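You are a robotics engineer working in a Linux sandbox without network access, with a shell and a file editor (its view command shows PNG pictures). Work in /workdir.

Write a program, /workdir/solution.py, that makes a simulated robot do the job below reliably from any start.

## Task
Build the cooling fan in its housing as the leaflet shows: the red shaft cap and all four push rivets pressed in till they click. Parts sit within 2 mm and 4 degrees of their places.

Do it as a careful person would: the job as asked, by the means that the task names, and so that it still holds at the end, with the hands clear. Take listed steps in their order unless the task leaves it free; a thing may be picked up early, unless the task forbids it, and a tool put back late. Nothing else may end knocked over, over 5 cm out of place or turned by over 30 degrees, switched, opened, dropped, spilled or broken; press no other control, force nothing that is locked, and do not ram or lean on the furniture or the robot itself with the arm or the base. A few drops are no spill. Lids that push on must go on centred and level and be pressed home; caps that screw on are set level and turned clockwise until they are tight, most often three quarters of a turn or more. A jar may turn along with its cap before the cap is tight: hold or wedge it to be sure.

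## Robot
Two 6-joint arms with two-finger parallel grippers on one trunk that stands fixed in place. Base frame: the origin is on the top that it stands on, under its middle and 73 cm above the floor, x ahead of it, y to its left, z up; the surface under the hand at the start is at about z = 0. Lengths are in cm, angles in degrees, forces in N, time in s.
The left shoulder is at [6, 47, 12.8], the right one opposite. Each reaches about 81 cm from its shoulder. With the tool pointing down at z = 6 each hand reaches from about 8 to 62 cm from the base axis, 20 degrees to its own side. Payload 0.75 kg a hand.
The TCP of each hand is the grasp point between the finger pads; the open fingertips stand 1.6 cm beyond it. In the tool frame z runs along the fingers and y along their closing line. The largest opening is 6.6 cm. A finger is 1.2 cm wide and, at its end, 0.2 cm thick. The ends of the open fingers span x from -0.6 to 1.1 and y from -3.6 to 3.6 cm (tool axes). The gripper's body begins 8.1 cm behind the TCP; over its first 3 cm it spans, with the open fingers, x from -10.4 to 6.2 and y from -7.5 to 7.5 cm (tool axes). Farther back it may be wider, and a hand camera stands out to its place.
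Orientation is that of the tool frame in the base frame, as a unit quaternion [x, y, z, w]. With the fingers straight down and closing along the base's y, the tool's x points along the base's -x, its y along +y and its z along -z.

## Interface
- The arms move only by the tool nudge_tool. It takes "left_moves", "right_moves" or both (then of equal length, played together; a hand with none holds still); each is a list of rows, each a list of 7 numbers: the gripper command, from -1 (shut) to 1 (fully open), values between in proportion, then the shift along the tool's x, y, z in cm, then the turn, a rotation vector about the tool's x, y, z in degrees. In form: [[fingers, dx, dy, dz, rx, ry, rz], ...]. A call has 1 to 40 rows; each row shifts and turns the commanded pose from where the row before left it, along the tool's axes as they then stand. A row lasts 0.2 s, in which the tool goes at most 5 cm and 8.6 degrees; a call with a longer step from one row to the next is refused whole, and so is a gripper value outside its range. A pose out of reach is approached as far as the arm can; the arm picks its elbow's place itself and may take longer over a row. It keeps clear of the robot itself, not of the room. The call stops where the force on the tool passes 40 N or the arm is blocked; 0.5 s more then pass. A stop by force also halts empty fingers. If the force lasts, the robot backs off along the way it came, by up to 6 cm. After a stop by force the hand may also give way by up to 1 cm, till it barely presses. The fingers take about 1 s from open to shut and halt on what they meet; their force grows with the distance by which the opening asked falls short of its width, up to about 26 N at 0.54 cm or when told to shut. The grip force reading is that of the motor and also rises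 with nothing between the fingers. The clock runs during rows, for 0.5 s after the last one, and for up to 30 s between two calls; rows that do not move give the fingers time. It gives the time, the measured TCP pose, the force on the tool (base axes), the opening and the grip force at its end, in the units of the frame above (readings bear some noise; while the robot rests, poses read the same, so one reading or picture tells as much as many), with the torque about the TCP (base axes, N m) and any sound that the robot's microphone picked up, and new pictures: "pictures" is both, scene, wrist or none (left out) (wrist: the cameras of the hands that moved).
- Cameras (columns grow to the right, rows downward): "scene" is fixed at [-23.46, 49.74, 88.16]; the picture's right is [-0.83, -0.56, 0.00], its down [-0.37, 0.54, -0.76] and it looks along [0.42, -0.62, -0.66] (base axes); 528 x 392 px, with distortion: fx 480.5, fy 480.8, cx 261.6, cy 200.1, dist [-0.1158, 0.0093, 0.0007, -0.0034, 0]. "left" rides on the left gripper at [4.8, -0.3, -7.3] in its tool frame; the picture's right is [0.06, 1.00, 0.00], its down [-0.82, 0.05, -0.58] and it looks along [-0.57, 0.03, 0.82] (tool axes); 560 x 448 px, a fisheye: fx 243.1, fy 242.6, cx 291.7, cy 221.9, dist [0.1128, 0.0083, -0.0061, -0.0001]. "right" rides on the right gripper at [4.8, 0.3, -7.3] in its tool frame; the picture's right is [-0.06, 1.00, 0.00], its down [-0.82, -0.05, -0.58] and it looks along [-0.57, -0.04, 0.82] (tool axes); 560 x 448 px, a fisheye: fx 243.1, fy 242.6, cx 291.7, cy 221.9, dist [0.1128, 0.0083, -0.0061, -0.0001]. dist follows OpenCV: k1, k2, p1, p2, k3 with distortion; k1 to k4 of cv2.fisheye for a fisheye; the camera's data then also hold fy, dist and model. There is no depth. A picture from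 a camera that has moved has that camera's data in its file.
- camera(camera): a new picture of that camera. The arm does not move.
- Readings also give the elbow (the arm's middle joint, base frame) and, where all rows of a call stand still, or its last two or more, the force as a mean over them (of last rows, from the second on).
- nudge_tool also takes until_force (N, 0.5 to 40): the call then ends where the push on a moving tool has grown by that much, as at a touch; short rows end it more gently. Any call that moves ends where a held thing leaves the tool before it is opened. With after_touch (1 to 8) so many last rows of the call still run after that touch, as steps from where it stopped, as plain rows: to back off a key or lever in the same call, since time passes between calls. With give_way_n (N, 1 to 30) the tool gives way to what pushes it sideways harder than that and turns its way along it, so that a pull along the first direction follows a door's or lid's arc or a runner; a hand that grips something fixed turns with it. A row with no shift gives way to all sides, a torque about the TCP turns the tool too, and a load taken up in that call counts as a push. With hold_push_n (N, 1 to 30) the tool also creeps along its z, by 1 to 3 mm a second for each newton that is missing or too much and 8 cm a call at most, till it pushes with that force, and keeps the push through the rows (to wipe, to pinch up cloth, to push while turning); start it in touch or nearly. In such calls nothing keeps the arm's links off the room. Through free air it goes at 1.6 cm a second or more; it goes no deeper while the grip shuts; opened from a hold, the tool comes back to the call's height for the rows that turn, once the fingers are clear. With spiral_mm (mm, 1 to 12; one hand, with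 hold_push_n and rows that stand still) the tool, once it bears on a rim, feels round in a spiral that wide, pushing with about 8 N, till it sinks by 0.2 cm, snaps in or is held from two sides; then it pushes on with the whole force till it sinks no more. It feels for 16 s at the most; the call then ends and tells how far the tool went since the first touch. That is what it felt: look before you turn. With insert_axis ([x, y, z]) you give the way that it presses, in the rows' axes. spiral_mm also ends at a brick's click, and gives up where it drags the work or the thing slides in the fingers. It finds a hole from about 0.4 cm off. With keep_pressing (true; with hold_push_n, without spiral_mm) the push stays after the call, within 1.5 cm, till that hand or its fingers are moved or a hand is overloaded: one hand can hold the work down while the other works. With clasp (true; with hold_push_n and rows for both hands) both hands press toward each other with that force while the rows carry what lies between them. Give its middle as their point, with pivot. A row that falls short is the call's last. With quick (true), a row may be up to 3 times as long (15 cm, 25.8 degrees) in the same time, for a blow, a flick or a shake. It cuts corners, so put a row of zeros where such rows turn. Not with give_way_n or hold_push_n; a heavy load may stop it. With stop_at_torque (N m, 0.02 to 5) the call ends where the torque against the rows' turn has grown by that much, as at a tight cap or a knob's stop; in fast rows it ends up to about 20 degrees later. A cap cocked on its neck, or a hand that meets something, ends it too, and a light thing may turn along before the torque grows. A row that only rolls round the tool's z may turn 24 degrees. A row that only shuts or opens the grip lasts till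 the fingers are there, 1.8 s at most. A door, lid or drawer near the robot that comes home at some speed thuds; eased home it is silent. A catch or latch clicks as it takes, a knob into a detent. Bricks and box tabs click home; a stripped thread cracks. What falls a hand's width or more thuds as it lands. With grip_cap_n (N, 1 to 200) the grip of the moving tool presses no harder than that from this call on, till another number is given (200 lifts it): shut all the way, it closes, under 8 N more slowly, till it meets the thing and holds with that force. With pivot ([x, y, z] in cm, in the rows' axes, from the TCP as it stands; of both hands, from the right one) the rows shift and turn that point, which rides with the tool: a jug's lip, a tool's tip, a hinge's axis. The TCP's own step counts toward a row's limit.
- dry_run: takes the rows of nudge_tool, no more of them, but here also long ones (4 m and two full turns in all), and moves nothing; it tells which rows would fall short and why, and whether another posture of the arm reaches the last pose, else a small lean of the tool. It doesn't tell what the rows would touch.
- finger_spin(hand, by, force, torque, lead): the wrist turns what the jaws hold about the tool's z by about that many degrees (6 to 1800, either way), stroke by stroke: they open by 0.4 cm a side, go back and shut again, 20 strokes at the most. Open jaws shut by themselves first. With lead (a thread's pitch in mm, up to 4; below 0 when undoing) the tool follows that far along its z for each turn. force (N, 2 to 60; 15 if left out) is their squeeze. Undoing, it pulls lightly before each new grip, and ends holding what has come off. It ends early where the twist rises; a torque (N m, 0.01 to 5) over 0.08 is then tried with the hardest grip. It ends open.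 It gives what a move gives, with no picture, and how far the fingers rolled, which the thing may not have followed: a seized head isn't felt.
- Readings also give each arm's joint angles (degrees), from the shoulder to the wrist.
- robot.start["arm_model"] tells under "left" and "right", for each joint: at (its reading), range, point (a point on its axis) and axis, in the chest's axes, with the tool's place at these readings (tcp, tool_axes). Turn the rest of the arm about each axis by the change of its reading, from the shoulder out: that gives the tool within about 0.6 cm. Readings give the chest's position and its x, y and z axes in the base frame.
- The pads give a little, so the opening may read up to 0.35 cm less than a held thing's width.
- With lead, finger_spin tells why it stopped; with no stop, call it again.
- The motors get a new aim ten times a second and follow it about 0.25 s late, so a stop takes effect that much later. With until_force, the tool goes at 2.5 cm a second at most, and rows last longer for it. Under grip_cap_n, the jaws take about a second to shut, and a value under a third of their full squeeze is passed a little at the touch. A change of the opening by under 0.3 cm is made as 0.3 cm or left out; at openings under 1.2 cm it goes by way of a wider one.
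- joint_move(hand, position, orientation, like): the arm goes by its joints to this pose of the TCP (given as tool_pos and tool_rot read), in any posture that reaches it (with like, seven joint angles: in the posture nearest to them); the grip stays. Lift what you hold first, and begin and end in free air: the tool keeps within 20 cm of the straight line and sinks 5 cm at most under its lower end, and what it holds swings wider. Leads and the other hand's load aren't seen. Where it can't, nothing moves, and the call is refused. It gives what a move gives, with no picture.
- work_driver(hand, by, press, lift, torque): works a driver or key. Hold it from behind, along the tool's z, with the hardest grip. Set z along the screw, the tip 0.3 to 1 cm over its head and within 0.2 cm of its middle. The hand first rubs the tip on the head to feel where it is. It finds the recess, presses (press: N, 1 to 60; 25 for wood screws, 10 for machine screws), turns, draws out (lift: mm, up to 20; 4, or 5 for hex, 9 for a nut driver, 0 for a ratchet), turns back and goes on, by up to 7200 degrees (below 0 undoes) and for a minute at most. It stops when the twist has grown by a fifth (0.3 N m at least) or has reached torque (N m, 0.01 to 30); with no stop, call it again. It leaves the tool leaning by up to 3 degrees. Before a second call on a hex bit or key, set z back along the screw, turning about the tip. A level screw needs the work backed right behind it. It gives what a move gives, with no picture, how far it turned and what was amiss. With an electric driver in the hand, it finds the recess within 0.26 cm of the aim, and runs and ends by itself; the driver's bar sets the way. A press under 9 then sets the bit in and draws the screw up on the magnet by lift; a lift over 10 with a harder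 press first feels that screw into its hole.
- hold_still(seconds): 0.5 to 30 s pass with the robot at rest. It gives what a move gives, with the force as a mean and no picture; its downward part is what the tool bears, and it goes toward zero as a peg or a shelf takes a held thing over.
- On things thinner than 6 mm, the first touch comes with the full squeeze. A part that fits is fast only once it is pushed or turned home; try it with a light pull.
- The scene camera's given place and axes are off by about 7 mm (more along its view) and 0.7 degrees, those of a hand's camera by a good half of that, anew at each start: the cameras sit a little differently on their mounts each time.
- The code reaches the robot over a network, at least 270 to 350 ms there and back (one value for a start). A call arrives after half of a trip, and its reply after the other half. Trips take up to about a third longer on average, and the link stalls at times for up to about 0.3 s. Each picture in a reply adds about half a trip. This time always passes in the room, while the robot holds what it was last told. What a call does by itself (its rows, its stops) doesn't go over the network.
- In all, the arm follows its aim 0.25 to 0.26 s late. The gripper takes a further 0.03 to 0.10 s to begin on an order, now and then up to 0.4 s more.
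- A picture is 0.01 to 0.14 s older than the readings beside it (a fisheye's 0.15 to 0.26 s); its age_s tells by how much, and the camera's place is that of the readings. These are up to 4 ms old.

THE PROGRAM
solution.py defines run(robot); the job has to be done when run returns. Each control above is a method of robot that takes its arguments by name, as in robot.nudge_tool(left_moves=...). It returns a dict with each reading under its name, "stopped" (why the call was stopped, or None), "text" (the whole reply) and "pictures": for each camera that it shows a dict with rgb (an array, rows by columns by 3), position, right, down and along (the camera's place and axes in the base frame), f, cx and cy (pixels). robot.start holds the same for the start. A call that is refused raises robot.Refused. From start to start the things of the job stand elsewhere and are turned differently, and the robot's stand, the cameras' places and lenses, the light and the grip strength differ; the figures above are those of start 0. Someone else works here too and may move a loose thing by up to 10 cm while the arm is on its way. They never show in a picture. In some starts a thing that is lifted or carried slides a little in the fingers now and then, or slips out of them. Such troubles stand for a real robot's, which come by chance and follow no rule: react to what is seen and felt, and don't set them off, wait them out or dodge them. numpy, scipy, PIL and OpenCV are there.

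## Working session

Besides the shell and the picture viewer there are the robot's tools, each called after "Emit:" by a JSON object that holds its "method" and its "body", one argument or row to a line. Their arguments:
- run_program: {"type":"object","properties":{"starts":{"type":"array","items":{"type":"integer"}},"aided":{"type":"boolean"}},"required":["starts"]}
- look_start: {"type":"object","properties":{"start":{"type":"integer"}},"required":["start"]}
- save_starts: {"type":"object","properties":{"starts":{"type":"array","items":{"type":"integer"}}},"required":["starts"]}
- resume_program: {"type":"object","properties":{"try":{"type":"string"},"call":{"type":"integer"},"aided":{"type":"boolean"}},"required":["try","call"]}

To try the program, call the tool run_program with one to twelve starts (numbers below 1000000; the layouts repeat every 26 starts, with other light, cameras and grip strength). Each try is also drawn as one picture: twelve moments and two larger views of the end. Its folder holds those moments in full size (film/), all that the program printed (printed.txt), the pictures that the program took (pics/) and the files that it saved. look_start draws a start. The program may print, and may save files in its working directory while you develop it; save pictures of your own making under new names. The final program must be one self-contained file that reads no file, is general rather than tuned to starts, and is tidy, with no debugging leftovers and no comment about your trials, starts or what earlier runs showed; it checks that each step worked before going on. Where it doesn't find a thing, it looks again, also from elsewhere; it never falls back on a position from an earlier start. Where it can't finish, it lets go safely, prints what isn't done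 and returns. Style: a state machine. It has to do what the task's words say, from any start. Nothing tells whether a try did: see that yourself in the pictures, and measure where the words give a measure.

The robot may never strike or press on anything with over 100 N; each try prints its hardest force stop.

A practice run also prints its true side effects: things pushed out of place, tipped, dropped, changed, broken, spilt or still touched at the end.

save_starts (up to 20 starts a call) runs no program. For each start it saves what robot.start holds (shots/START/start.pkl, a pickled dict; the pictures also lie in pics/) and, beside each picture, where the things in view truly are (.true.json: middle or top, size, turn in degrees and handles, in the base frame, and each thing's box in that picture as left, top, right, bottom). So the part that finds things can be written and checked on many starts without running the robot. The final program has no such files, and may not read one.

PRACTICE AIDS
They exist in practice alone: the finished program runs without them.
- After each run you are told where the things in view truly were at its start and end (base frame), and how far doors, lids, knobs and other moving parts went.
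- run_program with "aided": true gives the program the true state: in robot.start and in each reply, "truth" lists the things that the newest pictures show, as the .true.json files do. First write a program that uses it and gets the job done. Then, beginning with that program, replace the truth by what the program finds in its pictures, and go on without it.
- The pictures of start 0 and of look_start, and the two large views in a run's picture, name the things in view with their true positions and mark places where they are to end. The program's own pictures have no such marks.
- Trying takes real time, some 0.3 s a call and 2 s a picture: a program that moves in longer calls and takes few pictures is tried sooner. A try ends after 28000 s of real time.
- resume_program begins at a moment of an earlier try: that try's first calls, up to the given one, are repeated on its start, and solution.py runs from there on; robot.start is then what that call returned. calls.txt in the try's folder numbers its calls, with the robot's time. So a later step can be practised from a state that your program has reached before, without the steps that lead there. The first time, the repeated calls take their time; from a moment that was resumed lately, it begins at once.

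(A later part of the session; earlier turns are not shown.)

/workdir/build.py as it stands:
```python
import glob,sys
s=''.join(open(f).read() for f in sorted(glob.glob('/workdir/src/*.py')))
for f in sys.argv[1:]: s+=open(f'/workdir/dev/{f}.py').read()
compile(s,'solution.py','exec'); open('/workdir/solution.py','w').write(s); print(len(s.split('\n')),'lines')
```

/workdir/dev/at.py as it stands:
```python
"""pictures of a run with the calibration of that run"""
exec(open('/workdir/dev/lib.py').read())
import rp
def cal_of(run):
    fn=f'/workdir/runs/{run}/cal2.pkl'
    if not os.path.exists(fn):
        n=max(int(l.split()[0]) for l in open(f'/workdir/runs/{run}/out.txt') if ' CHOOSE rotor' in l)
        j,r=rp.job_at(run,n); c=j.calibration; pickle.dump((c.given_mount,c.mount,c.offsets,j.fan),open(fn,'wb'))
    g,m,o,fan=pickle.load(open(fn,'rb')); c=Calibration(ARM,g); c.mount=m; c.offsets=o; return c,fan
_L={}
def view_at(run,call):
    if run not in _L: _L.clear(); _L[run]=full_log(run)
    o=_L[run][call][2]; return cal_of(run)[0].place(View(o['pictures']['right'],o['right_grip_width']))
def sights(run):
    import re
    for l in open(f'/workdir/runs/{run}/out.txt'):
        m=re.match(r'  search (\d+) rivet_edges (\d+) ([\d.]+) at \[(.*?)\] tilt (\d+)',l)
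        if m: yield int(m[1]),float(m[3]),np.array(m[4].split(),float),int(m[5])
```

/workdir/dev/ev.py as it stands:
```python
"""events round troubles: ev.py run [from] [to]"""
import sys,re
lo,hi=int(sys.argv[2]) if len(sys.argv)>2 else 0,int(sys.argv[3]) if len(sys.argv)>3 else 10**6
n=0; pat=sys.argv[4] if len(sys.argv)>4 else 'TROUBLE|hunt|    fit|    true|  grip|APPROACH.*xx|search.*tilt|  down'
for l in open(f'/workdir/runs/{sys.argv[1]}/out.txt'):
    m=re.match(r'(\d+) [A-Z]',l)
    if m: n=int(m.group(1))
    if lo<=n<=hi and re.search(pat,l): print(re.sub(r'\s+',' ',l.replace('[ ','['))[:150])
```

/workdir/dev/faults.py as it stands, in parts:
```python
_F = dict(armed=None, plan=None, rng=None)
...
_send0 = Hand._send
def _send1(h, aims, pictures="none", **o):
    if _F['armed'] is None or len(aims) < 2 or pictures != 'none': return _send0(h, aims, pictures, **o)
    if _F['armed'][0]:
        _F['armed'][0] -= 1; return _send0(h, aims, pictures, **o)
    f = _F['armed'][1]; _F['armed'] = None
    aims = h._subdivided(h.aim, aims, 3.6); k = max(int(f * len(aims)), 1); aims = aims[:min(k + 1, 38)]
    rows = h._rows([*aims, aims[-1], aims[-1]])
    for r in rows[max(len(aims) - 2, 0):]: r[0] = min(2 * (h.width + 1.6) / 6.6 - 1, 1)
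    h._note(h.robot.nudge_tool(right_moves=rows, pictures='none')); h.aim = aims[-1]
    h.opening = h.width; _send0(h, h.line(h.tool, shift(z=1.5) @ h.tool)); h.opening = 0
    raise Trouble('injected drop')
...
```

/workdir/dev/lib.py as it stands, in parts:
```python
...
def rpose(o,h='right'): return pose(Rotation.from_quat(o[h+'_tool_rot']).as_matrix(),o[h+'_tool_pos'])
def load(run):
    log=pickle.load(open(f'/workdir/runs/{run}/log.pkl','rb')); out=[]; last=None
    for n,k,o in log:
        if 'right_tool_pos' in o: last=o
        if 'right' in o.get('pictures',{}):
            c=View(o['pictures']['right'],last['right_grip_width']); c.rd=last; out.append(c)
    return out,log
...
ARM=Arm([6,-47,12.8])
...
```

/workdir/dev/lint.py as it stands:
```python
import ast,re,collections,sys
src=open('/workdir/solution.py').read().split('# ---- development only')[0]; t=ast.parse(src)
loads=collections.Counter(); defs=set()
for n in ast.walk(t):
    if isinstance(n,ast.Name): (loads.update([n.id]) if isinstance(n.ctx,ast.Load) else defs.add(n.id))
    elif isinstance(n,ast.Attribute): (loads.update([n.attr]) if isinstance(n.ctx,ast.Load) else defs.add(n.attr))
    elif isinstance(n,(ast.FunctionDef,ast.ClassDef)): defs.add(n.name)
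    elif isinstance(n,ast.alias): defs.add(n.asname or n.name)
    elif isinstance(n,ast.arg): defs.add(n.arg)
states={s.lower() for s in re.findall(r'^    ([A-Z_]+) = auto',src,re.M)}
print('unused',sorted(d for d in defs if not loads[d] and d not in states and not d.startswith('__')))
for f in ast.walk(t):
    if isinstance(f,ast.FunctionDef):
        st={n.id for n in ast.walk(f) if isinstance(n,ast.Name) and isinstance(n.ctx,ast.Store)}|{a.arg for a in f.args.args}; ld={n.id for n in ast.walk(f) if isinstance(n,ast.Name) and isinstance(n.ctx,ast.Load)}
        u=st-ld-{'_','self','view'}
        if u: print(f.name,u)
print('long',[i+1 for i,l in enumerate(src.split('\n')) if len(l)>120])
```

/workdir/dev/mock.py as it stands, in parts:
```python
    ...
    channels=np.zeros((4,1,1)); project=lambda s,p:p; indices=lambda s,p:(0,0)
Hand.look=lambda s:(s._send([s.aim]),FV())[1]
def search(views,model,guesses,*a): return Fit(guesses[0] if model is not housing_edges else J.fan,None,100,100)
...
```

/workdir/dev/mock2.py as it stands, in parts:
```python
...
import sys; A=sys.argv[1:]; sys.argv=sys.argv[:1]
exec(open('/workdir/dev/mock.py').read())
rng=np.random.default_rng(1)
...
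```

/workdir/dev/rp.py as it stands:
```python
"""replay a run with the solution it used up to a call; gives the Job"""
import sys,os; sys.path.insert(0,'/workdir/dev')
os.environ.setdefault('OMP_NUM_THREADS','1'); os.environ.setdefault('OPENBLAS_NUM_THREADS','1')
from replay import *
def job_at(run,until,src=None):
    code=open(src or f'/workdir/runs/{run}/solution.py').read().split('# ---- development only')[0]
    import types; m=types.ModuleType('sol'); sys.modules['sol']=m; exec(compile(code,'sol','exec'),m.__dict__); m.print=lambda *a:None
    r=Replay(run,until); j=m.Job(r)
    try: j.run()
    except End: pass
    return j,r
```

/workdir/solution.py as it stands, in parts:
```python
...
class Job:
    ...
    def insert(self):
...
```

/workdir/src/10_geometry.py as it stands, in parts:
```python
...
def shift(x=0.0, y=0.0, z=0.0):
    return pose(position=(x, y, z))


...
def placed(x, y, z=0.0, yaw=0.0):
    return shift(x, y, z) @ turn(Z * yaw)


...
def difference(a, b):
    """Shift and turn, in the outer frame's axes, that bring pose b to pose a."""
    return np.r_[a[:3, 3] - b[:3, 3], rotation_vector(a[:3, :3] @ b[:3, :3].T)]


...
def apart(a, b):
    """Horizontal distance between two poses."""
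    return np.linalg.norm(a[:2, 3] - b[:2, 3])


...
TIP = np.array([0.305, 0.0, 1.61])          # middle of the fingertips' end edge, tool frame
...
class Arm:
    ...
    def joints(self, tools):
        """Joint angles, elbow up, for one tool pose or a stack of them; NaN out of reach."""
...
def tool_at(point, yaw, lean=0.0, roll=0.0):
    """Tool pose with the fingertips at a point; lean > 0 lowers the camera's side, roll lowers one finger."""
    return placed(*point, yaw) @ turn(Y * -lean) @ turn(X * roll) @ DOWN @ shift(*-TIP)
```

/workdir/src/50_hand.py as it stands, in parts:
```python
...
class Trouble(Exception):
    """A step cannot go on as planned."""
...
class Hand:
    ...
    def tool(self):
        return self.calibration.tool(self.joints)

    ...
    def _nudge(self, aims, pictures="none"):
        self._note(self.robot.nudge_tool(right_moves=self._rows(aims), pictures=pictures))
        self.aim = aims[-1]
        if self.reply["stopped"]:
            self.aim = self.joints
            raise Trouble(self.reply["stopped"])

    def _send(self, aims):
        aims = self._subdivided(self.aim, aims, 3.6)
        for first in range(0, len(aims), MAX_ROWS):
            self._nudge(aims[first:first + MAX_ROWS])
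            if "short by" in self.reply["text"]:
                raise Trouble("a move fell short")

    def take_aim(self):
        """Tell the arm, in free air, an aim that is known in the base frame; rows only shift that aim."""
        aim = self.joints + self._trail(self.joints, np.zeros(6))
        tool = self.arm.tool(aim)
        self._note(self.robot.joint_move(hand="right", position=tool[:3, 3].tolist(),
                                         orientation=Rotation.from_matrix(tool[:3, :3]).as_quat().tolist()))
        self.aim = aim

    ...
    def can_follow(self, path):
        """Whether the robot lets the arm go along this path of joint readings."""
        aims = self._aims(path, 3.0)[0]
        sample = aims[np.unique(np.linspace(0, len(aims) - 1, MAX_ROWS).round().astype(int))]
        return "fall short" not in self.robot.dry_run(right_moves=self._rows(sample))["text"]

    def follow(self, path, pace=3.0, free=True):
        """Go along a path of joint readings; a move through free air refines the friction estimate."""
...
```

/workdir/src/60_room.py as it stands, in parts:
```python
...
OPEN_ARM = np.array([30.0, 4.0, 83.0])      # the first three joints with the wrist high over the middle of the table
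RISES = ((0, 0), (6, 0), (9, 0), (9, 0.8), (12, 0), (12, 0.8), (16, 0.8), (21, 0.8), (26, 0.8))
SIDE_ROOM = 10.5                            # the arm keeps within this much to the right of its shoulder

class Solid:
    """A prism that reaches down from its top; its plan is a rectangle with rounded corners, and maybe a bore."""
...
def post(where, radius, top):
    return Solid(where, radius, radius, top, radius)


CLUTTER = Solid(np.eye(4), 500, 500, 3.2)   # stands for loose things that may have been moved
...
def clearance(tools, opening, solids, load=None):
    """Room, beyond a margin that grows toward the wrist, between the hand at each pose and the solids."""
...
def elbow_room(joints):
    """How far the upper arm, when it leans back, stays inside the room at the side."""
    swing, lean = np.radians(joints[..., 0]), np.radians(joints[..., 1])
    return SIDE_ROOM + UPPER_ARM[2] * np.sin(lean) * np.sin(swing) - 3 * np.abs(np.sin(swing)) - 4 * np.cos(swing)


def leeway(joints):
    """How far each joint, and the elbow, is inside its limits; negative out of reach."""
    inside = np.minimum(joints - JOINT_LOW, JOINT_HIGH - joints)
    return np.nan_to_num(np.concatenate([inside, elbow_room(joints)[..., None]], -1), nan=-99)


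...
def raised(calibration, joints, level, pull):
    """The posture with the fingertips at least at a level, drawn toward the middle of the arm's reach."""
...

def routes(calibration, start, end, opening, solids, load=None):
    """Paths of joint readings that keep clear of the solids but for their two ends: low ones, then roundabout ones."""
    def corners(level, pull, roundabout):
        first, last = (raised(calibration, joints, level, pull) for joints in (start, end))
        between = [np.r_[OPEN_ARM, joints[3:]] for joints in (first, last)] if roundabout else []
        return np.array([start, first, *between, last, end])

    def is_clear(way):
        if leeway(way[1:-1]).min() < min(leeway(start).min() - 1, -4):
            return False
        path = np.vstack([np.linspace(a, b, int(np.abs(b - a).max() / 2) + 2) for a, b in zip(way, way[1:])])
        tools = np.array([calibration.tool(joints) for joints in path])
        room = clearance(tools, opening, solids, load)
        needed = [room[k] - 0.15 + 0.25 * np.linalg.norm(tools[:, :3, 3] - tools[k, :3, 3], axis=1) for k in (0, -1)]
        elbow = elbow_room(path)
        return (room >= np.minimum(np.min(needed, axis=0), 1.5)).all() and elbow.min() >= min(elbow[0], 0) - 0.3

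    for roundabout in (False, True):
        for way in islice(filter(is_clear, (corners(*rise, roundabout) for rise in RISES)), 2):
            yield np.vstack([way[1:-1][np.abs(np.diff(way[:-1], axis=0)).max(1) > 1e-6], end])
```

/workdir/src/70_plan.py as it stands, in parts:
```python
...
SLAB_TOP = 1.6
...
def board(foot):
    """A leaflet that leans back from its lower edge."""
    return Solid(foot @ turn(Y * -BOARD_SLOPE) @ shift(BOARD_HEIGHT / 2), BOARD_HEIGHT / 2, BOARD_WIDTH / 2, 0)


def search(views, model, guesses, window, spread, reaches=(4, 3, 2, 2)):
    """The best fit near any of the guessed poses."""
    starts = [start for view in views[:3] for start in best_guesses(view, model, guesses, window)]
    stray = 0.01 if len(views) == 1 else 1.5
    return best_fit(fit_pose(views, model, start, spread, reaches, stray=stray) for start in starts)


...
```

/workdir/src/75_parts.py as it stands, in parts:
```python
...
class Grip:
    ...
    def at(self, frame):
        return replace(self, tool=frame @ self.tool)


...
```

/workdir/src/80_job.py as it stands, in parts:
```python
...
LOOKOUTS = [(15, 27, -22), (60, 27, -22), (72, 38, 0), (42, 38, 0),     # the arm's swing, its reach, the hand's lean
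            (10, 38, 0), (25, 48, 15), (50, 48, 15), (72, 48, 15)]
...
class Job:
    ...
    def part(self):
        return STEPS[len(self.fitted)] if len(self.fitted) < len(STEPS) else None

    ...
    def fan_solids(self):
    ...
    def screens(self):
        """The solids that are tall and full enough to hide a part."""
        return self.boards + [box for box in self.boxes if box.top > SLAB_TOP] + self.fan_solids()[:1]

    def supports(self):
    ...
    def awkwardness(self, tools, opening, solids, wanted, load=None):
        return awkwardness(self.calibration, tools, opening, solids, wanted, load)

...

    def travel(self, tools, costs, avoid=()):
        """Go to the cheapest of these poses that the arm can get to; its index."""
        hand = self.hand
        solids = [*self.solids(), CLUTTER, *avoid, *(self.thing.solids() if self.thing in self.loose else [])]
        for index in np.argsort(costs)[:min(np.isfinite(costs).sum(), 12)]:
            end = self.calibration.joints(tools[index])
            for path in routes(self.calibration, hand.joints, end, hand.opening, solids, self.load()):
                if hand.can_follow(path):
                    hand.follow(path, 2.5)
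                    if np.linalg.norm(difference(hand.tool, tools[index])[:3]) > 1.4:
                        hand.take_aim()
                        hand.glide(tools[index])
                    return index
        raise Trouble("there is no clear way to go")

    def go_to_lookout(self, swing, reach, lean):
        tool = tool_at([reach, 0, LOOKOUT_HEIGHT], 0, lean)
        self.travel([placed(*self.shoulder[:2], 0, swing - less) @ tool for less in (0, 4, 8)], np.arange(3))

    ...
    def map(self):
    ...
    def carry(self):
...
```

View /workdir/pics/a.png

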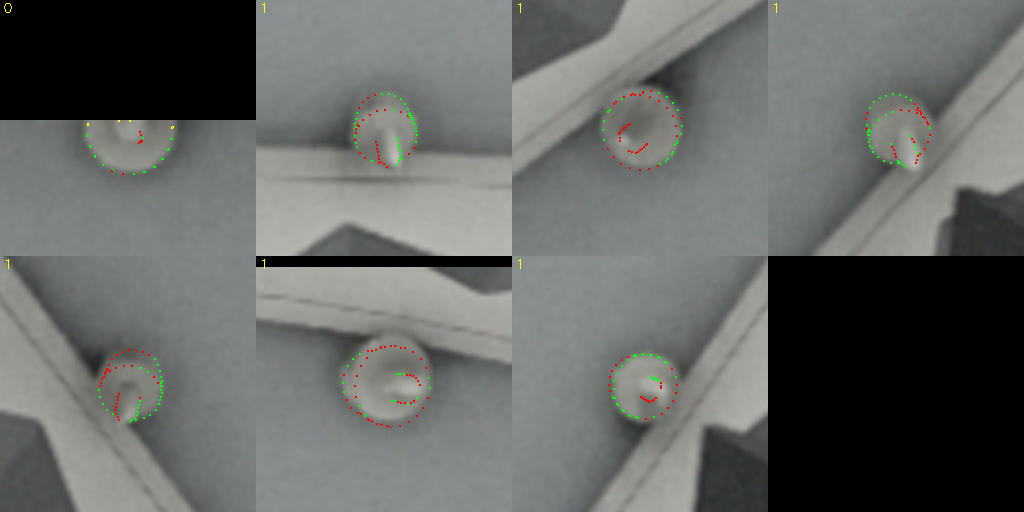

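```bash
cd /workdir && cat > /tmp/t.py <<'E'
exec(open('/workdir/dev/lib.py').read())
import re
for d in sorted(glob.glob('/workdir/runs/02[0-3]_*')):
    L=pickle.load(open(d+'/log.pkl','rb')); T={}
    for n,k,o in L[:90]:
        for t in o.get('truth') or []: T.setdefault((t['name'],round(t['centre'][1]/30)) if 'leaf' in t['name'] else t['name'],t)
    txt=open(d+'/out.txt').read()
    b=re.search(r"boards (\[.*?\])",txt); m=re.search(r'solve 9 .*\] \[(.*)\]',txt)
    if not b or not m or 'fan housing' not in T: continue
    off=np.array(m.group(1).split(),float)-T['fan housing']['centre'][:2]
    out=[]
    for s in eval(b.group(1)):
        x,y=map(float,s.split())
        if y>0: continue
        for k,t in T.items():
            if isinstance(k,tuple) and abs(t['centre'][1]-y)<10: out.append('foot err %.1f y err %.1f (y %.0f, yaw %.0f)'%(x-6.65-off[0]-(t['centre'][0]-9.95),y-off[1]-t['centre'][1],y,t['yaw']))
    print(d[-11:],off,out)
E
python /tmp/t.py
```

```text
/020_start0 [-0.27  0.11] ['foot err -0.0 y err -0.0 (y -23, yaw -91)']
020_start13 [-0.11 -0.26] ['foot err 0.0 y err -0.0 (y -20, yaw -88)']
/020_start2 [-2.57 -1.58] ['foot err 2.3 y err 1.8 (y -24, yaw -90)']
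/020_start3 [-0.63 -0.13] ['foot err 0.0 y err 0.0 (y -27, yaw -91)']
/020_start5 [ 0.07 -0.66] ['foot err -0.4 y err -0.1 (y -23, yaw -90)']
/020_start9 [-0.36  0.02] ['foot err 0.1 y err -0.1 (y -27, yaw -86)']
021_start33 [-0.52  0.5 ] ['foot err 0.1 y err 0.4 (y -18, yaw -89)']
021_start34 [-0.3   0.16] ['foot err 0.0 y err 0.0 (y -23, yaw -89)']
021_start35 [-0.29  0.15] ['foot err 0.2 y err -0.1 (y -27, yaw -86)']
021_start36 [ 0.61 -0.18] ['foot err -0.2 y err -0.0 (y -28, yaw -89)']Traceback (most recent call last):
  File "/tmp/t.py", line 4, in <module>
    L=pickle.load(open(d+'/log.pkl','rb')); T={}
                  ~~~~^^^^^^^^^^^^^^^^^^^
FileNotFoundError: [Errno 2] No such file or directory: '/workdir/runs/021_start38/log.pkl'
```

```bash
cd /workdir && python - <<'E'
def sub(fn,a,b):
    s=open(fn).read(); assert s.count(a)==1,(fn,a,s.count(a)); open(fn,'w').write(s.replace(a,b))
J='src/80_job.py'
sub(J,'''        """The solids that are tall and full enough to hide a part."""
        return self.boards + [box for box in self.boxes if box.top > SLAB_TOP] + self.fan_solids()[:1]
''','''        """The solids that are tall and full enough to hide a part; the leaflets without their safety margin."""
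        leaflets = [Solid(solid.where, *solid.core, -0.5) for solid in self.boards]
        return leaflets + [box for box in self.boxes if box.top > SLAB_TOP] + self.fan_solids()[:1]
''')
s=open('dev/faults.py').read()
s=s.replace('''def _send1(h, aims, pictures="none", **o):
    if _F['armed'] is None or len(aims) < 2 or pictures != 'none': return _send0(h, aims, pictures, **o)''','''def _send1(h, aims):
    if _F['armed'] is None or len(aims) < 2: return _send0(h, aims)''').replace("return _send0(h, aims, pictures, **o)","return _send0(h, aims)")
open('dev/faults.py','w').write(s)
s=open('dev/mock.py').read().replace("s._send([s.aim])","s._nudge([s.aim])"); open('dev/mock.py','w').write(s)
E
cat > /tmp/t.py <<'E'
exec(open('/workdir/dev/at.py').read())
c,fan=cal_of('023_start6')
sh=ARM.shoulder
solids=[post(np.eye(4),5,100),post(shift(*sh[:2]),11,10),Solid(shift(y=sh[1]-SIDE_ROOM-50),500,50,100),board(placed(50.6,-28.7)),CLUTTER]
start=np.array([-12.5,-35,141.1,8.9,83.4,-135.9])
for sw,re_,le in LOOKOUTS[:3]:
    end=c.joints(placed(*sh[:2],0,sw)@tool_at([re_,0,22],0,le)); t0=time.time()
    print([p.round() for p in routes(c,start,end,6.6,solids)][:1],time.time()-t0)
print(clearance(c.tool(start)[None],6.6,solids),[clearance(c.tool(start)[None],6.6,[s]) for s in solids],leeway(start),carry(c.tool(np.r_[OPEN_ARM,0,90,0]),TIP))
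# random view poses: how often is there no way back to a lookout?
rng=np.random.default_rng(0); n=bad=rb=0
end=c.joints(placed(*sh[:2],0,15)@tool_at([27,0,22],0,-22))
while n<150:
    T=tool_at([rng.uniform(5,50),rng.uniform(-55,20),rng.choice([3.5,11])],rng.uniform(0,360),rng.uniform(-35,50))
    if not np.isfinite(awkwardness(c,T[None],6.6,solids,3)[0]): continue
    n+=1; q=c.joints(T); p=next(routes(c,q,end,6.6,solids),None)
    if p is None: bad+=1; print('none',q.round(),T[:3,3].round(),clearance(T[None],6.6,solids))
    elif len(p)>3 or (len(p)>1 and np.allclose(p[0][:3],OPEN_ARM)): rb+=1
print(n,bad,rb)
E
time python /tmp/t.py
```

```text
[array([[ 15.,  -1.,  93.,   2., 113.,   1.],
       [ 15.,  -1.,  93.,   2., 113.,   1.]])] 0.09195232391357422
[array([[ 60.,  -1.,  93.,   2., 113.,   1.],
       [ 60.,  -1.,  93.,   2., 113.,   1.]])] 0.09694361686706543
[array([[72.,  4., 83.,  2., 95.,  1.],
       [72.,  4., 83.,  2., 95.,  1.]])] 0.09841537475585938
[0.44] [array([36.86]), array([1.09]), array([0.44]), array([27.37]), array([7.65])] [  7.5   25.    23.9  156.1   36.6   32.1    9.67] [ 40.9  -27.72  22.14]
150 0 0
real	0m1.481s
user	0m1.445s
sys	0m0.036s
```

```bash
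cd /workdir && grep -n "boards\|found" runs/023_start6/out.txt | tail -6 | cut -c1-330; python dev/ev.py 023_start6 1380 1463 '^\d+ [A-Z]|TROUBLE|hunt|  fit |  go' | cut -c1-120
```

```text
695:  boards ['60.2 29.3', '57.3 -28.7'] boxes ['41.9 49.9 2.5 5.4', '37.2 32.0 11.2 7.8', '37.2 32.0 10.2 6.8', '36.6 8.8 6.7 10.7', '36.6 8.8 5.7 9.7', '25.0 -14.4 9.0 1.8', '-4.9 16.2 12.9 1.0', '-5.3 -28.9 8.1 0.6']
723:  found rotor []
724:  found finger guard []
725:  found shaft cap []
726:  found push rivet []
727:  boards ['60.2 29.3', '57.3 -28.7'] boxes ['42.0 49.7 2.4 5.5', '37.3 31.7 11.2 7.8', '37.3 31.7 10.2 6.8', '36.4 8.8 6.7 10.6', '36.4 8.8 5.7 9.6', '25.1 -14.6 9.2 2.1', '-5.2 16.7 13.5 0.7', '-5.3 -21.9 12.9 0.6']
1389 CHOOSE push rivet t=3218 
1389 SEEK push rivet t=3218 
 hunt 1410 lead [-0.07 0.1 ] cpu 19 
 fit 265 0.87 [4.49 5.85 4.77] tilt 2 fitted 
 fit 243 0.86 [5.65 -4.5 4.71] tilt 3 fitted 
 fit 189 0.85 [-5.87 4.71 4.71] tilt 3 fitted 
 fit 135 0.49 [5.06 4.12 4.52] tilt 35 
1410 CHOOSE push rivet t=3279 
1410 SEEK push rivet t=3279 
 hunt 1433 lead [6.84 8.29] cpu 17 
 fit 264 0.95 [4.72 5.82 4.82] tilt 1 fitted 
1433 CHOOSE push rivet t=3357 
1433 SEEK push rivet t=3357 
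 !! TROUBLE 1460 there is no clear way to go | width 6.54 | ['stops so far: 1, the hardest at 43 N'] 
1460 RECOVER push rivet t=3415 
1462 SURVEY push rivet t=3418 
 !! TROUBLE 1462 there is no clear way to go | width 6.54 | ['stops so far: 1, the hardest at 43 N'] 
1462 RECOVER push rivet t=3418 
```

```bash
cd /workdir && cat > /tmp/t.py <<'E'
import sys; sys.path.insert(0,'/workdir/dev')
from replay import *
import types,numpy as np
code=open('/workdir/runs/023_start6/solution.py').read().split('# ---- development only')[0]
m=types.ModuleType('sol'); sys.modules['sol']=m; exec(compile(code,'sol','exec'),m.__dict__)
old=m.routes
exec(open('/workdir/dev/at.py').read())
c,fan=cal_of('023_start6'); L=pickle.load(open('/workdir/runs/023_start6/log.pkl','rb'))
sh=ARM.shoulder
solids=[post(np.eye(4),5,100),post(shift(*sh[:2]),11,10),Solid(shift(y=sh[1]-SIDE_ROOM-50),500,50,100),board(placed(50.6,-28.7)),CLUTTER]
for k in (1460,1462,1470):
  start=ARM.joints(rpose(L[k][2])); print(start,[clearance(c.tool(start)[None],6.6,[s])[0].round(2) for s in solids])
  for sw,re_,le in ((15,27,-22),(8,27,-22),(12,24,-22),(4,27,-22)):
    end=c.joints(placed(*sh[:2],0,sw)@tool_at([re_,0,22],0,le))
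    print(sw,len(list(old(c,start,end,6.6,solids))),[len(p) for p in routes(c,start,end,6.6,solids)])
E
time python /tmp/t.py
```

```text
[ -12.71  -35.01  141.15    9.04   83.44 -136.05] [np.float64(36.88), np.float64(1.07), np.float64(0.42), np.float64(27.38), np.float64(7.64)]
15 4 [2, 2]
8 0 []
12 4 [2, 2]
4 0 []
[ -12.59  -34.82  141.07    8.98   83.46 -135.93] [np.float64(36.9), np.float64(1.07), np.float64(0.43), np.float64(27.32), np.float64(7.62)]
15 4 [2, 2]
8 0 []
12 4 [2, 2]
4 0 []
[ -12.48  -34.07  140.74    8.9    83.04 -135.77] [np.float64(37.07), np.float64(1.14), np.float64(0.38), np.float64(27.03), np.float64(7.55)]
15 4 [2, 2]
8 0 []
12 4 [2, 2]
4 0 []
real	0m3.291s
user	0m3.448s
sys	0m0.044s
```

```bash
cd /workdir && python - <<'E'
def sub(fn,a,b):
    s=open(fn).read(); assert s.count(a)==1,(fn,a,s.count(a)); open(fn,'w').write(s.replace(a,b))
J='src/80_job.py'; R='src/60_room.py'
s=open(R).read(); i=s.index('def routes(')
s=s[:i]+'''def routes(calibration, start, end, opening, solids, load, widening):
    """Paths of joint readings, lowest first, whose room from the solids widens at this rate from their two ends."""
    for level, pull in ((0, 0), (6, 0), (9, 0), (9, 0.8), (12, 0), (12, 0.8), (16, 0.8), (21, 0.8), (26, 0.8)):
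        corners = np.array([start, raised(calibration, start, level, pull), raised(calibration, end, level, pull), end])
        if leeway(corners[1:3]).min() < min(leeway(start).min() - 1, -4):
            continue
        path = np.vstack([np.linspace(a, b, int(np.abs(b - a).max() / 2) + 2) for a, b in zip(corners, corners[1:])])
        tools = np.array([calibration.tool(joints) for joints in path])
        room, places = clearance(tools, opening, solids, load), tools[:, :3, 3]
        needed = [room[k] - 0.15 + widening * np.linalg.norm(places - places[k], axis=1) for k in (0, -1)]
        elbow = elbow_room(path)
        if (room >= np.minimum(np.min(needed, axis=0), 1.5)).all() and elbow.min() >= min(elbow[0], 0) - 0.3:
            yield corners[np.r_[False, np.abs(np.diff(corners, axis=0)).max(1) > 1e-6] | [False, False, False, True]]
'''
s=s.replace('''RISES = ((0, 0), (6, 0), (9, 0), (9, 0.8), (12, 0), (12, 0.8), (16, 0.8), (21, 0.8), (26, 0.8))
''','')
open(R,'w').write(s)
s=open(J).read(); i=s.index('    def travel('); k=s.index('    def go_to_lookout')
s=s[:i]+'''    def go(self, end, solids, widening=0.25):
        """Go to a posture, if there is a clear way; whether there was."""
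        hand = self.hand
        for path in islice(routes(self.calibration, hand.joints, end, hand.opening, solids, self.load(), widening), 2):
            if hand.can_follow(path):
                hand.follow(path, 2.5)
                if apart(hand.tool, self.calibration.tool(end)) > 1.2:
                    hand.take_aim()
                    hand.follow(np.array([end]))
                return True
        return False

    def travel(self, tools, costs, avoid=()):
        """Go to the cheapest of these poses that the arm can get to, if need be by way of the open; its index."""
        solids = [*self.solids(), CLUTTER, *avoid, *(self.thing.solids() if self.thing in self.loose else [])]
        best, in_the_open = np.argsort(costs)[:min(np.isfinite(costs).sum(), 12)], np.r_[OPEN_ARM, self.hand.joints[3:]]
        for cornered in (False, True):
            if cornered and not any(self.go(in_the_open, solids, widening) for widening in (0.25, 0.1, 0)):
                break
            for index in best:
                if self.go(self.calibration.joints(tools[index]), solids):
                    return index
        raise Trouble("there is no clear way to go")

'''+s[k:]
s=s.replace("if apart(hand.tool, self.calibration.tool(end)) > 1.2:","if np.linalg.norm(difference(hand.tool, self.calibration.tool(end))[:3]) > 1.4:")
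open(J,'w').write(s)
E
cat > /tmp/t.py <<'E'
exec(open('/workdir/dev/at.py').read())
c,fan=cal_of('023_start6'); L=pickle.load(open('/workdir/runs/023_start6/log.pkl','rb'))
sh=ARM.shoulder
solids=[post(np.eye(4),5,100),post(shift(*sh[:2]),11,10),Solid(shift(y=sh[1]-SIDE_ROOM-50),500,50,100),board(placed(50.6,-28.7)),board(placed(53,29)),CLUTTER,Solid(placed(36,-6),6,6,6.2)]
def ok(a,b,w=.25): return next(routes(c,a,b,6.6,solids,None,w),None) is not None
ends=[c.joints(placed(*sh[:2],0,sw)@tool_at([27,0,22],0,-22)) for sw in (8,4,0)]
rng=np.random.default_rng(0); n=0; from collections import Counter; C=Counter()
starts=[ARM.joints(rpose(L[1460][2]))]
while len(starts)<500:
    T=tool_at([rng.uniform(5,55),rng.uniform(-55,20),rng.choice([3.5,11])],rng.uniform(0,360),rng.uniform(-35,50))
    if np.isfinite(awkwardness(c,T[None],6.6,solids,3)[0]) and clearance(T[None],6.6,solids)[0]<1.5: starts.append(c.joints(T))
for q in starts:
    if any(ok(q,e) for e in ends): C['direct']+=1; continue
    hub=np.r_[OPEN_ARM,q[3:]]; w=next((w for w in (.25,.1,0) if ok(q,hub,w)),None)
    C[w,any(ok(hub,e) for e in ends)]+=1
    if w is None: print(q.round(),carry(c.tool(q),TIP),[clearance(c.tool(q)[None],6.6,[s])[0].round(1).item() for s in solids])
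print(C)
E
time python /tmp/t.py; python build.py && python dev/lint.py
```

```text
Counter({'direct': 485, (0.25, True): 14, (0.1, True): 1})
2123 lines
unused ['_', 'redness']
finger_edges {'eye'}
hub_edges {'eye'}
long []
real	0m9.438s
user	0m9.369s
sys	0m0.052s
```

```bash
cd /workdir && python build.py recorder trace && timeout 550 python dev/mock.py 0 6 9 21 | cut -c1-200
```

```text
2241 lines
The fan is built.
0 325 1528 5s ro:0.0 >0.1 ca:0.8 >0.2 gu:0.0 >-0.7 ri[15,0.0,l0]0.1 riL0.0 >0.4 ri[15,-0.0,l7]0.4 riL0.0 >0.7 ri[0,-0.1,l10]0.2 riL0.0 >0.4 ri[15,-0.0,l0]0.0 riL0.0 >0.6
The fan is built.
6 364 1815 6s ro:0.0 >0.1 ca:0.0 >0.1 gu:0.0 >-0.7 ri[15,0.1,l10]0.2 riL0.0 >1.0 ri[15,0.0,l0]0.0 riL0.0 >0.4 ri[90,0.6,l20]1.8 riL0.0 >0.4 ri[15,0.1,l10]0.2 riL0.0 >0.4
The fan is built.
9 307 1486 5s ro:0.3 >0.5 ca:0.3 >0.4 gu:0.5 >-0.3 riL0.0 >0.7 ri[15,0.0,l0]0.2 riL0.0 >0.8 ri[15,-0.0,l0]0.1 riL0.0 >0.3 ri[15,-0.0,l0]0.0 riL0.0 >0.3
The fan is built.
21 322 1412 5s ro:0.1 >0.2 ca:0.0 >0.3 gu:0.1 >-0.4 ri[15,-0.0,l0]0.0 riL0.0 >0.5 ri[15,-0.0,l0]0.1 riL0.0 >0.4 ri[17,-0.1,l21]1.2 riL0.0 >0.6 ri[17,-0.1,l21]1.1 riL0.0 >0.4
```

Emit:
{"method": "run_program", "body": {
  "starts": [6,73,85,88,90,93,94,96],
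  "aided": true
}}

```text
start 6: the program ran to its end; ended at 725 s after 408 calls; force stops 0; side effects: none; picture: runs/024_start6/film.png
truly, at the start (base frame, cm): fan housing middle [37.0, -10.9, 2.1], turned 92.0 degrees; fan rotor middle [35.8, -26.5, 1.2], turned -83.0 degrees; finger guard middle [27.7, -45.0, 1.4], turned 154.0 degrees; shaft cap middle [41.4, -39.4, 0.6], turned 128.0 degrees; push rivet middle [14.4, -11.5, 0.7], turned 101.0 degrees; push rivet middle [18.0, -16.1, 0.7], turned -130.0 degrees; push rivet middle [44.7, -1.3, 0.7], turned -35.0 degrees; board transformer middle [34.0, 6.2, 2.9], turned 0.0 degrees; terminal block middle [27.0, 6.2, 2.0], turned -90.0 degrees; cartridge fuse middle [27.5, 12.8, 1.7], turned -90.0 degrees; finned rectifier middle [42.0, 6.3, 3.0], turned 0.0 degrees; grey parts pad middle [35.0, 9.5, 1.1], turned -90.0 degrees; cartridge fuse middle [33.5, 12.8, 1.7], turned -90.0 degrees; control card middle [41.5, 12.9, 3.2], turned 180.0 degrees; rivet rack middle [24.0, -14.0, 0.8], turned -90.0 degrees; cooling fan leaflet middle [59.8, -28.1, 13.3], turned -90.0 degrees
truly, at the end (base frame, cm): fan housing middle [36.7, -14.2, 2.1], turned 115.0 degrees; fan rotor middle [36.7, -14.2, 2.2], turned -46.0 degrees; finger guard middle [36.7, -14.2, 4.9], turned -155.0 degrees; shaft cap middle [36.7, -14.2, 4.0], turned -179.0 degrees; push rivet middle [43.7, -16.8, 4.0], turned 172.0 degrees; push rivet middle [39.3, -7.2, 4.0], turned 154.0 degrees; push rivet middle [34.1, -21.2, 4.0], turned -29.0 degrees; push rivet middle [29.7, -11.6, 4.0], turned -22.0 degrees; cooling fan leaflet middle [59.8, -28.1, 13.3], turned -90.0 degrees; pink parts pad middle [35.0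, 50.5, 0.6], turned -90.0 degrees; power board leaflet middle [62.4, 30.0, 13.3], turned -90.0 degrees; control card middle [41.5, 12.9, 3.2], turned 180.0 degrees; cartridge fuse middle [33.5, 12.8, 1.7], turned -90.0 degrees; cartridge fuse middle [27.5, 12.8, 1.7], turned -90.0 degrees; rivet rack middle [24.0, -14.0, 0.8], turned -90.0 degrees; grey parts pad middle [35.0, 9.5, 1.1], turned -90.0 degrees
The fan is built.

start 73: the program ran to its end; ended at 669 s after 407 calls; force stops 0; side effects: none; picture: runs/024_start73/film.png
truly, at the start (base frame, cm): fan housing middle [35.2, -2.2, 2.1], turned -107.0 degrees; fan rotor middle [36.4, -20.4, 1.2], turned -84.0 degrees; finger guard middle [36.4, -35.7, 1.4], turned 83.0 degrees; shaft cap middle [24.8, -21.6, 0.6], turned -31.0 degrees; push rivet middle [24.9, 1.8, 0.7], turned 75.0 degrees; push rivet middle [27.0, -15.6, 0.7], turned -14.0 degrees; push rivet middle [14.0, -34.0, 0.7], turned 90.0 degrees; push rivet middle [12.2, 0.3, 0.7], turned 33.0 degrees; board transformer middle [29.0, 11.2, 2.9], turned 0.0 degrees; finned rectifier middle [37.0, 11.3, 3.0], turned 0.0 degrees; terminal block middle [22.0, 11.2, 2.0], turned -90.0 degrees; rivet rack middle [19.0, -9.0, 0.8], turned -90.0 degrees; grey parts pad middle [30.0, 14.5, 1.1], turned -90.0 degrees; control card middle [36.5, 17.9, 3.2], turned 180.0 degrees; cartridge fuse middle [28.5, 17.8, 1.7], turned -90.0 degrees; cartridge fuse middle [22.5, 17.8, 1.7], turned -90.0 degrees
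truly, at the end (base frame, cm): fan housing middle [34.8, -2.9, 2.1], turned -107.0 degrees; fan rotor middle [34.9, -2.9, 2.2], turned -75.0 degrees; finger guard middle [34.8, -2.9, 4.9], turned -107.0 degrees; shaft cap middle [34.8, -2.9, 4.0], turned -33.0 degrees; push rivet middle [28.3, -6.4, 4.0], turned 130.0 degrees; push rivet middle [41.4, 0.6, 4.0], turned -164.0 degrees; push rivet middle [31.3, 3.6, 4.0], turned -142.0 degrees; push rivet middle [38.3, -9.5, 4.0], turned -73.0 degrees; cooling fan leaflet middle [55.3, -23.7, 13.3], turned -90.0 degrees; power board leaflet middle [57.4, 35.0, 13.3], turned -90.0 degrees; pink parts pad middle [30.0, 55.5, 0.6], turned -90.0 degrees; control card middle [36.5, 17.9, 3.2], turned 180.0 degrees; cartridge fuse middle [28.5, 17.8, 1.7], turned -90.0 degrees; cartridge fuse middle [22.5, 17.8, 1.7], turned -90.0 degrees; grey parts pad middle [30.0, 14.5, 1.1], turned -90.0 degrees; finned rectifier middle [37.0, 11.3, 3.0], turned 0.0 degrees
The fan is built.

start 85: the program ran to its end; ended at 773 s after 456 calls; force stops 0; side effects: none; picture: runs/024_start85/film.png
truly, at the start (base frame, cm): fan housing middle [30.0, -7.2, 2.1], turned -99.0 degrees; fan rotor middle [31.1, -23.8, 1.2], turned -90.0 degrees; finger guard middle [30.1, -39.8, 1.4], turned 169.0 degrees; push rivet middle [32.6, 3.7, 0.7], turned 151.0 degrees; push rivet middle [43.1, -29.1, 0.7], turned -109.0 degrees; push rivet middle [10.9, -30.6, 0.7], turned 10.0 degrees; push rivet middle [11.7, -26.3, 0.7], turned 8.0 degrees; pink parts pad middle [30.0, 55.5, 0.6], turned -90.0 degrees; power board leaflet middle [57.4, 35.0, 13.3], turned -90.0 degrees; control card middle [36.5, 17.9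, 3.2], turned 180.0 degrees; cartridge fuse middle [28.5, 17.8, 1.7], turned -90.0 degrees; cartridge fuse middle [22.5, 17.8, 1.7], turned -90.0 degrees; grey parts pad middle [30.0, 14.5, 1.1], turned -90.0 degrees; cooling fan leaflet middle [55.9, -18.9, 13.3], turned -89.0 degrees; finned rectifier middle [37.0, 11.3, 3.0], turned 0.0 degrees; board transformer middle [29.0, 11.2, 2.9], turned 0.0 degrees
truly, at the end (base frame, cm): fan housing middle [35.6, -11.0, 2.1], turned -98.0 degrees; fan rotor middle [35.7, -11.0, 2.2], turned -66.0 degrees; finger guard middle [35.7, -11.0, 4.9], turned 172.0 degrees; shaft cap middle [35.6, -11.0, 4.0], turned 170.0 degrees; push rivet middle [31.2, -5.1, 4.0], turned 176.0 degrees; push rivet middle [41.6, -6.6, 4.0], turned -139.0 degrees; push rivet middle [40.1, -16.9, 4.0], turned -66.0 degrees; push rivet middle [29.7, -15.5, 4.0], turned -66.0 degrees; pink parts pad middle [30.0, 55.5, 0.6], turned -90.0 degrees; power board leaflet middle [57.4, 35.0, 13.3], turned -90.0 degrees; cooling fan leaflet middle [55.9, -18.9, 13.3], turned -89.0 degrees; control card middle [36.5, 17.9, 3.2], turned 180.0 degrees; cartridge fuse middle [28.5, 17.8, 1.7], turned -90.0 degrees; cartridge fuse middle [22.5, 17.8, 1.7], turned -90.0 degrees; grey parts pad middle [30.0, 14.5, 1.1], turned -90.0 degrees; finned rectifier middle [37.0, 11.3, 3.0], turned 0.0 degrees
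The fan is built.

start 88: the program ran to its end; ended at 657 s after 383 calls; force stops 0; side effects: none; picture: runs/024_start88/film.png
truly, at the start (base frame, cm): fan housing middle [35.6, -5.4, 2.1], turned 89.0 degrees; fan rotor middle [39.2, -23.8, 1.2], turned -92.0 degrees; finger guard middle [32.0, -39.6, 1.4], turned 24.0 degrees; shaft cap middle [43.6, -37.1, 0.6], turned 116.0 degrees; push rivet middle [19.2, -2.2, 0.7], turned 148.0 degrees; push rivet middle [20.6, -27.4, 0.7], turned 137.0 degrees; push rivet middle [11.4, 1.1, 0.7], turned -43.0 degrees; push rivet middle [30.5, -18.0, 0.7], turned -52.0 degrees; board transformer middle [34.0, 11.2, 2.9], turned 0.0 degrees; terminal block middle [27.0, 11.2, 2.0], turned -90.0 degrees; rivet rack middle [24.0, -9.0, 0.8], turned -90.0 degrees; finned rectifier middle [42.0, 11.3, 3.0], turned 0.0 degrees; grey parts pad middle [35.0, 14.5, 1.1], turned -90.0 degrees; cartridge fuse middle [27.5, 17.8, 1.7], turned -90.0 degrees; cartridge fuse middle [33.5, 17.8, 1.7], turned -90.0 degrees; control card middle [41.5, 17.9, 3.2], turned 180.0 degrees
truly, at the end (base frame, cm): fan housing middle [35.6, -6.0, 2.1], turned 92.0 degrees; fan rotor middle [35.6, -6.0, 2.2], turned -57.0 degrees; finger guard middle [35.6, -5.9, 4.9], turned 2.0 degrees; shaft cap middle [35.6, -6.0, 4.0], turned -152.0 degrees; push rivet middle [41.0, -11.1, 4.0], turned 146.0 degrees; push rivet middle [30.5, -11.3, 4.0], turned 141.0 degrees; push rivet middle [30.2, -0.8, 4.0], turned -49.0 degrees; push rivet middle [40.7, -0.6, 4.0], turned -76.0 degrees; cooling fan leaflet middle [58.0, -27.3, 13.3], turned -89.0 degrees; pink parts pad middle [35.0, 55.5, 0.6], turned -90.0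 degrees; control card middle [41.5, 17.9, 3.2], turned 180.0 degrees; power board leaflet middle [62.4, 35.0, 13.3], turned -90.0 degrees; cartridge fuse middle [33.5, 17.8, 1.7], turned -90.0 degrees; cartridge fuse middle [27.5, 17.8, 1.7], turned -90.0 degrees; grey parts pad middle [35.0, 14.5, 1.1], turned -90.0 degrees; board transformer middle [34.0, 11.2, 2.9], turned 0.0 degrees
The fan is built.

start 90: the program ran to its end; ended at 753 s after 412 calls; force stops 0; side effects: none; picture: runs/024_start90/film.png
truly, at the start (base frame, cm): fan housing middle [36.8, -3.4, 2.1], turned -161.0 degrees; fan rotor middle [31.3, -18.3, 1.2], turned -89.0 degrees; finger guard middle [37.8, -40.6, 1.4], turned -145.0 degrees; shaft cap middle [6.9, -23.5, 0.6], turned 83.0 degrees; push rivet middle [9.8, -11.6, 0.7], turned -39.0 degrees; push rivet middle [35.5, -26.6, 0.7], turned -13.0 degrees; push rivet middle [13.3, -26.3, 0.7], turned 172.0 degrees; push rivet middle [26.3, 1.7, 0.7], turned 104.0 degrees; power board leaflet middle [57.4, 35.0, 13.3], turned -90.0 degrees; pink parts pad middle [30.0, 55.5, 0.6], turned -90.0 degrees; control card middle [36.5, 17.9, 3.2], turned 180.0 degrees; cartridge fuse middle [28.5, 17.8, 1.7], turned -90.0 degrees; cooling fan leaflet middle [57.4, -22.0, 13.3], turned -90.0 degrees; cartridge fuse middle [22.5, 17.8, 1.7], turned -90.0 degrees; grey parts pad middle [30.0, 14.5, 1.1], turned -90.0 degrees; finned rectifier middle [37.0, 11.3, 3.0], turned 0.0 degrees
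truly, at the end (base frame, cm): fan housing middle [36.6, -3.5, 2.1], turned -162.0 degrees; fan rotor middle [36.6, -3.6, 2.2], turned -70.0 degrees; finger guard middle [36.5, -3.6, 4.9], turned -72.0 degrees; shaft cap middle [36.6, -3.5, 4.0], turned 42.0 degrees; push rivet middle [29.9, -0.2, 4.0], turned -19.0 degrees; push rivet middle [39.9, 3.1, 4.0], turned -93.0 degrees; push rivet middle [43.2, -6.9, 4.0], turned 156.0 degrees; push rivet middle [33.2, -10.2, 4.0], turned 147.0 degrees; power board leaflet middle [57.4, 35.0, 13.3], turned -90.0 degrees; pink parts pad middle [30.0, 55.5, 0.6], turned -90.0 degrees; cooling fan leaflet middle [57.4, -22.0, 13.3], turned -90.0 degrees; control card middle [36.5, 17.9, 3.2], turned 180.0 degrees; cartridge fuse middle [28.5, 17.8, 1.7], turned -90.0 degrees; cartridge fuse middle [22.5, 17.8, 1.7], turned -90.0 degrees; grey parts pad middle [30.0, 14.5, 1.1], turned -90.0 degrees; finned rectifier middle [37.0, 11.3, 3.0], turned 0.0 degrees
The fan is built.

start 93: the program ran to its end; ended at 1240 s after 634 calls; force stops 0; side effects: none; picture: runs/024_start93/film.png
truly, at the start (base frame, cm): fan housing middle [36.0, -4.4, 2.1], turned -51.0 degrees; fan rotor middle [35.6, -21.6, 1.2], turned -71.0 degrees; finger guard middle [30.0, -36.5, 1.4], turned -90.0 degrees; shaft cap middle [21.4, -45.4, 0.6], turned -65.0 degrees; push rivet middle [6.7, -28.9, 0.7], turned -152.0 degrees; push rivet middle [23.5, -21.5, 0.7], turned -24.0 degrees; push rivet middle [18.2, 5.5, 0.7], turned 136.0 degrees; push rivet middle [24.2, -5.7, 0.7], turned 79.0 degrees; pink parts pad middle [30.0, 55.5, 0.6], turned -90.0 degrees; power board leaflet middle [57.4, 35.0, 13.3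], turned -90.0 degrees; control card middle [36.5, 17.9, 3.2], turned 180.0 degrees; cartridge fuse middle [28.5, 17.8, 1.7], turned -90.0 degrees; cartridge fuse middle [22.5, 17.8, 1.7], turned -90.0 degrees; grey parts pad middle [30.0, 14.5, 1.1], turned -90.0 degrees; finned rectifier middle [37.0, 11.3, 3.0], turned 0.0 degrees; cooling fan leaflet middle [57.1, -23.5, 13.3], turned -91.0 degrees
truly, at the end (base frame, cm): fan housing middle [37.4, -4.5, 2.1], turned -54.0 degrees; fan rotor middle [37.4, -4.5, 2.2], turned -45.0 degrees; finger guard middle [37.4, -4.5, 4.9], turned -144.0 degrees; shaft cap middle [37.4, -4.5, 4.0], turned -103.0 degrees; push rivet middle [36.2, -11.8, 4.0], turned 161.0 degrees; push rivet middle [38.6, 2.8, 4.0], turned -100.0 degrees; push rivet middle [44.7, -5.7, 4.0], turned 156.0 degrees; push rivet middle [30.0, -3.3, 4.0], turned 45.0 degrees; pink parts pad middle [30.0, 55.5, 0.6], turned -90.0 degrees; power board leaflet middle [57.4, 35.0, 13.3], turned -90.0 degrees; cooling fan leaflet middle [57.1, -23.5, 13.3], turned -91.0 degrees; control card middle [36.5, 17.9, 3.2], turned 180.0 degrees; cartridge fuse middle [28.5, 17.8, 1.7], turned -90.0 degrees; cartridge fuse middle [22.5, 17.8, 1.7], turned -90.0 degrees; grey parts pad middle [30.0, 14.5, 1.1], turned -90.0 degrees; finned rectifier middle [37.0, 11.3, 3.0], turned 0.0 degrees
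CHECK: the push rivet is not home
The fan is built.

start 94: the program ran to its end; ended at 1089 s after 585 calls; force stops 0; side effects: none; picture: runs/024_start94/film.png
truly, at the start (base frame, cm): fan housing middle [34.8, -5.1, 2.1], turned -68.0 degrees; fan rotor middle [36.0, -22.2, 1.2], turned -88.0 degrees; finger guard middle [32.4, -37.7, 1.4], turned -56.0 degrees; shaft cap middle [10.5, -5.6, 0.6], turned 37.0 degrees; push rivet middle [13.8, -30.4, 0.7], turned 99.0 degrees; push rivet middle [11.2, -20.1, 0.7], turned -178.0 degrees; push rivet middle [23.1, -8.8, 0.7], turned -97.0 degrees; push rivet middle [15.0, -12.0, 0.7], turned 114.0 degrees; power board leaflet middle [57.4, 35.0, 13.3], turned -90.0 degrees; pink parts pad middle [30.0, 55.5, 0.6], turned -90.0 degrees; cooling fan leaflet middle [55.9, -29.9, 13.3], turned -86.0 degrees; control card middle [36.5, 17.9, 3.2], turned 180.0 degrees; cartridge fuse middle [28.5, 17.8, 1.7], turned -90.0 degrees; cartridge fuse middle [22.5, 17.8, 1.7], turned -90.0 degrees; finned rectifier middle [37.0, 11.3, 3.0], turned 0.0 degrees; grey parts pad middle [30.0, 14.5, 1.1], turned -90.0 degrees
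truly, at the end (base frame, cm): fan housing middle [33.7, -5.6, 2.1], turned -68.0 degrees; fan rotor middle [33.7, -5.6, 2.2], turned -64.0 degrees; finger guard middle [33.6, -5.5, 4.9], turned -68.0 degrees; shaft cap middle [33.7, -5.6, 4.0], turned 13.0 degrees; push rivet middle [40.5, -8.4, 4.0], turned 145.0 degrees; push rivet middle [26.8, -2.7, 4.0], turned -164.0 degrees; push rivet middle [36.5, 1.3, 4.0], turned -75.0 degrees; push rivet middle [30.8, -12.4, 4.0], turned 146.0 degrees; cooling fan leaflet middle [55.9, -29.9, 13.3], turned -86.0 degrees; power board leaflet middle [57.4, 35.0, 13.3], turned -90.0 degrees; pink parts pad middle [30.0, 55.5, 0.6], turned -90.0 degrees; control card middle [36.5, 17.9, 3.2], turned 180.0 degrees; cartridge fuse middle [28.5, 17.8, 1.7], turned -90.0 degrees; cartridge fuse middle [22.5, 17.8, 1.7], turned -90.0 degrees; finned rectifier middle [37.0, 11.3, 3.0], turned 0.0 degrees; grey parts pad middle [30.0, 14.5, 1.1], turned -90.0 degrees
The fan is built.

start 96: the program ran to its end; ended at 913 s after 502 calls; force stops 0; side effects: none; picture: runs/024_start96/film.png
truly, at the start (base frame, cm): fan housing middle [30.8, -4.7, 2.1], turned -88.0 degrees; fan rotor middle [34.3, -23.9, 1.2], turned -96.0 degrees; finger guard middle [12.2, -28.9, 1.4], turned 2.0 degrees; shaft cap middle [26.2, -14.7, 0.6], turned 11.0 degrees; push rivet middle [13.4, -6.6, 0.7], turned -93.0 degrees; push rivet middle [12.6, 0.2, 0.7], turned 136.0 degrees; push rivet middle [17.6, 4.7, 0.7], turned 119.0 degrees; push rivet middle [31.9, -35.6, 0.7], turned 178.0 degrees; board transformer middle [29.0, 11.2, 2.9], turned 0.0 degrees; finned rectifier middle [37.0, 11.3, 3.0], turned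 0.0 degrees; terminal block middle [22.0, 11.2, 2.0], turned -90.0 degrees; rivet rack middle [19.0, -9.0, 0.8], turned -90.0 degrees; grey parts pad middle [30.0, 14.5, 1.1], turned -90.0 degrees; control card middle [36.5, 17.9, 3.2], turned 180.0 degrees; cartridge fuse middle [28.5, 17.8, 1.7], turned -90.0 degrees; cartridge fuse middle [22.5, 17.8, 1.7], turned -90.0 degrees
truly, at the end (base frame, cm): fan housing middle [30.2, -4.8, 2.1], turned -87.0 degrees; fan rotor middle [30.3, -4.8, 2.2], turned -69.0 degrees; finger guard middle [30.2, -4.9, 4.9], turned -87.0 degrees; shaft cap middle [30.2, -4.8, 4.0], turned 0.0 degrees; push rivet middle [24.8, 0.2, 4.0], turned -51.0 degrees; push rivet middle [35.7, -9.8, 4.0], turned 152.0 degrees; push rivet middle [25.2, -10.3, 4.0], turned -67.0 degrees; push rivet middle [35.2, 0.7, 4.0], turned -126.0 degrees; cooling fan leaflet middle [53.0, -32.5, 13.3], turned -93.0 degrees; power board leaflet middle [57.4, 35.0, 13.3], turned -90.0 degrees; pink parts pad middle [30.0, 55.5, 0.6], turned -90.0 degrees; control card middle [36.5, 17.9, 3.2], turned 180.0 degrees; cartridge fuse middle [28.5, 17.8, 1.7], turned -90.0 degrees; cartridge fuse middle [22.5, 17.8, 1.7], turned -90.0 degrees; grey parts pad middle [30.0, 14.5, 1.1], turned -90.0 degrees; finned rectifier middle [37.0, 11.3, 3.0], turned 0.0 degrees
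CARRY: stopped in row 7 (right hand): the held thing left the tool; the commanded pose is now the measured one
ALIGN: the push rivet is not seen in the fingers
CHECK: the push rivet is not home
The fan is built.
```

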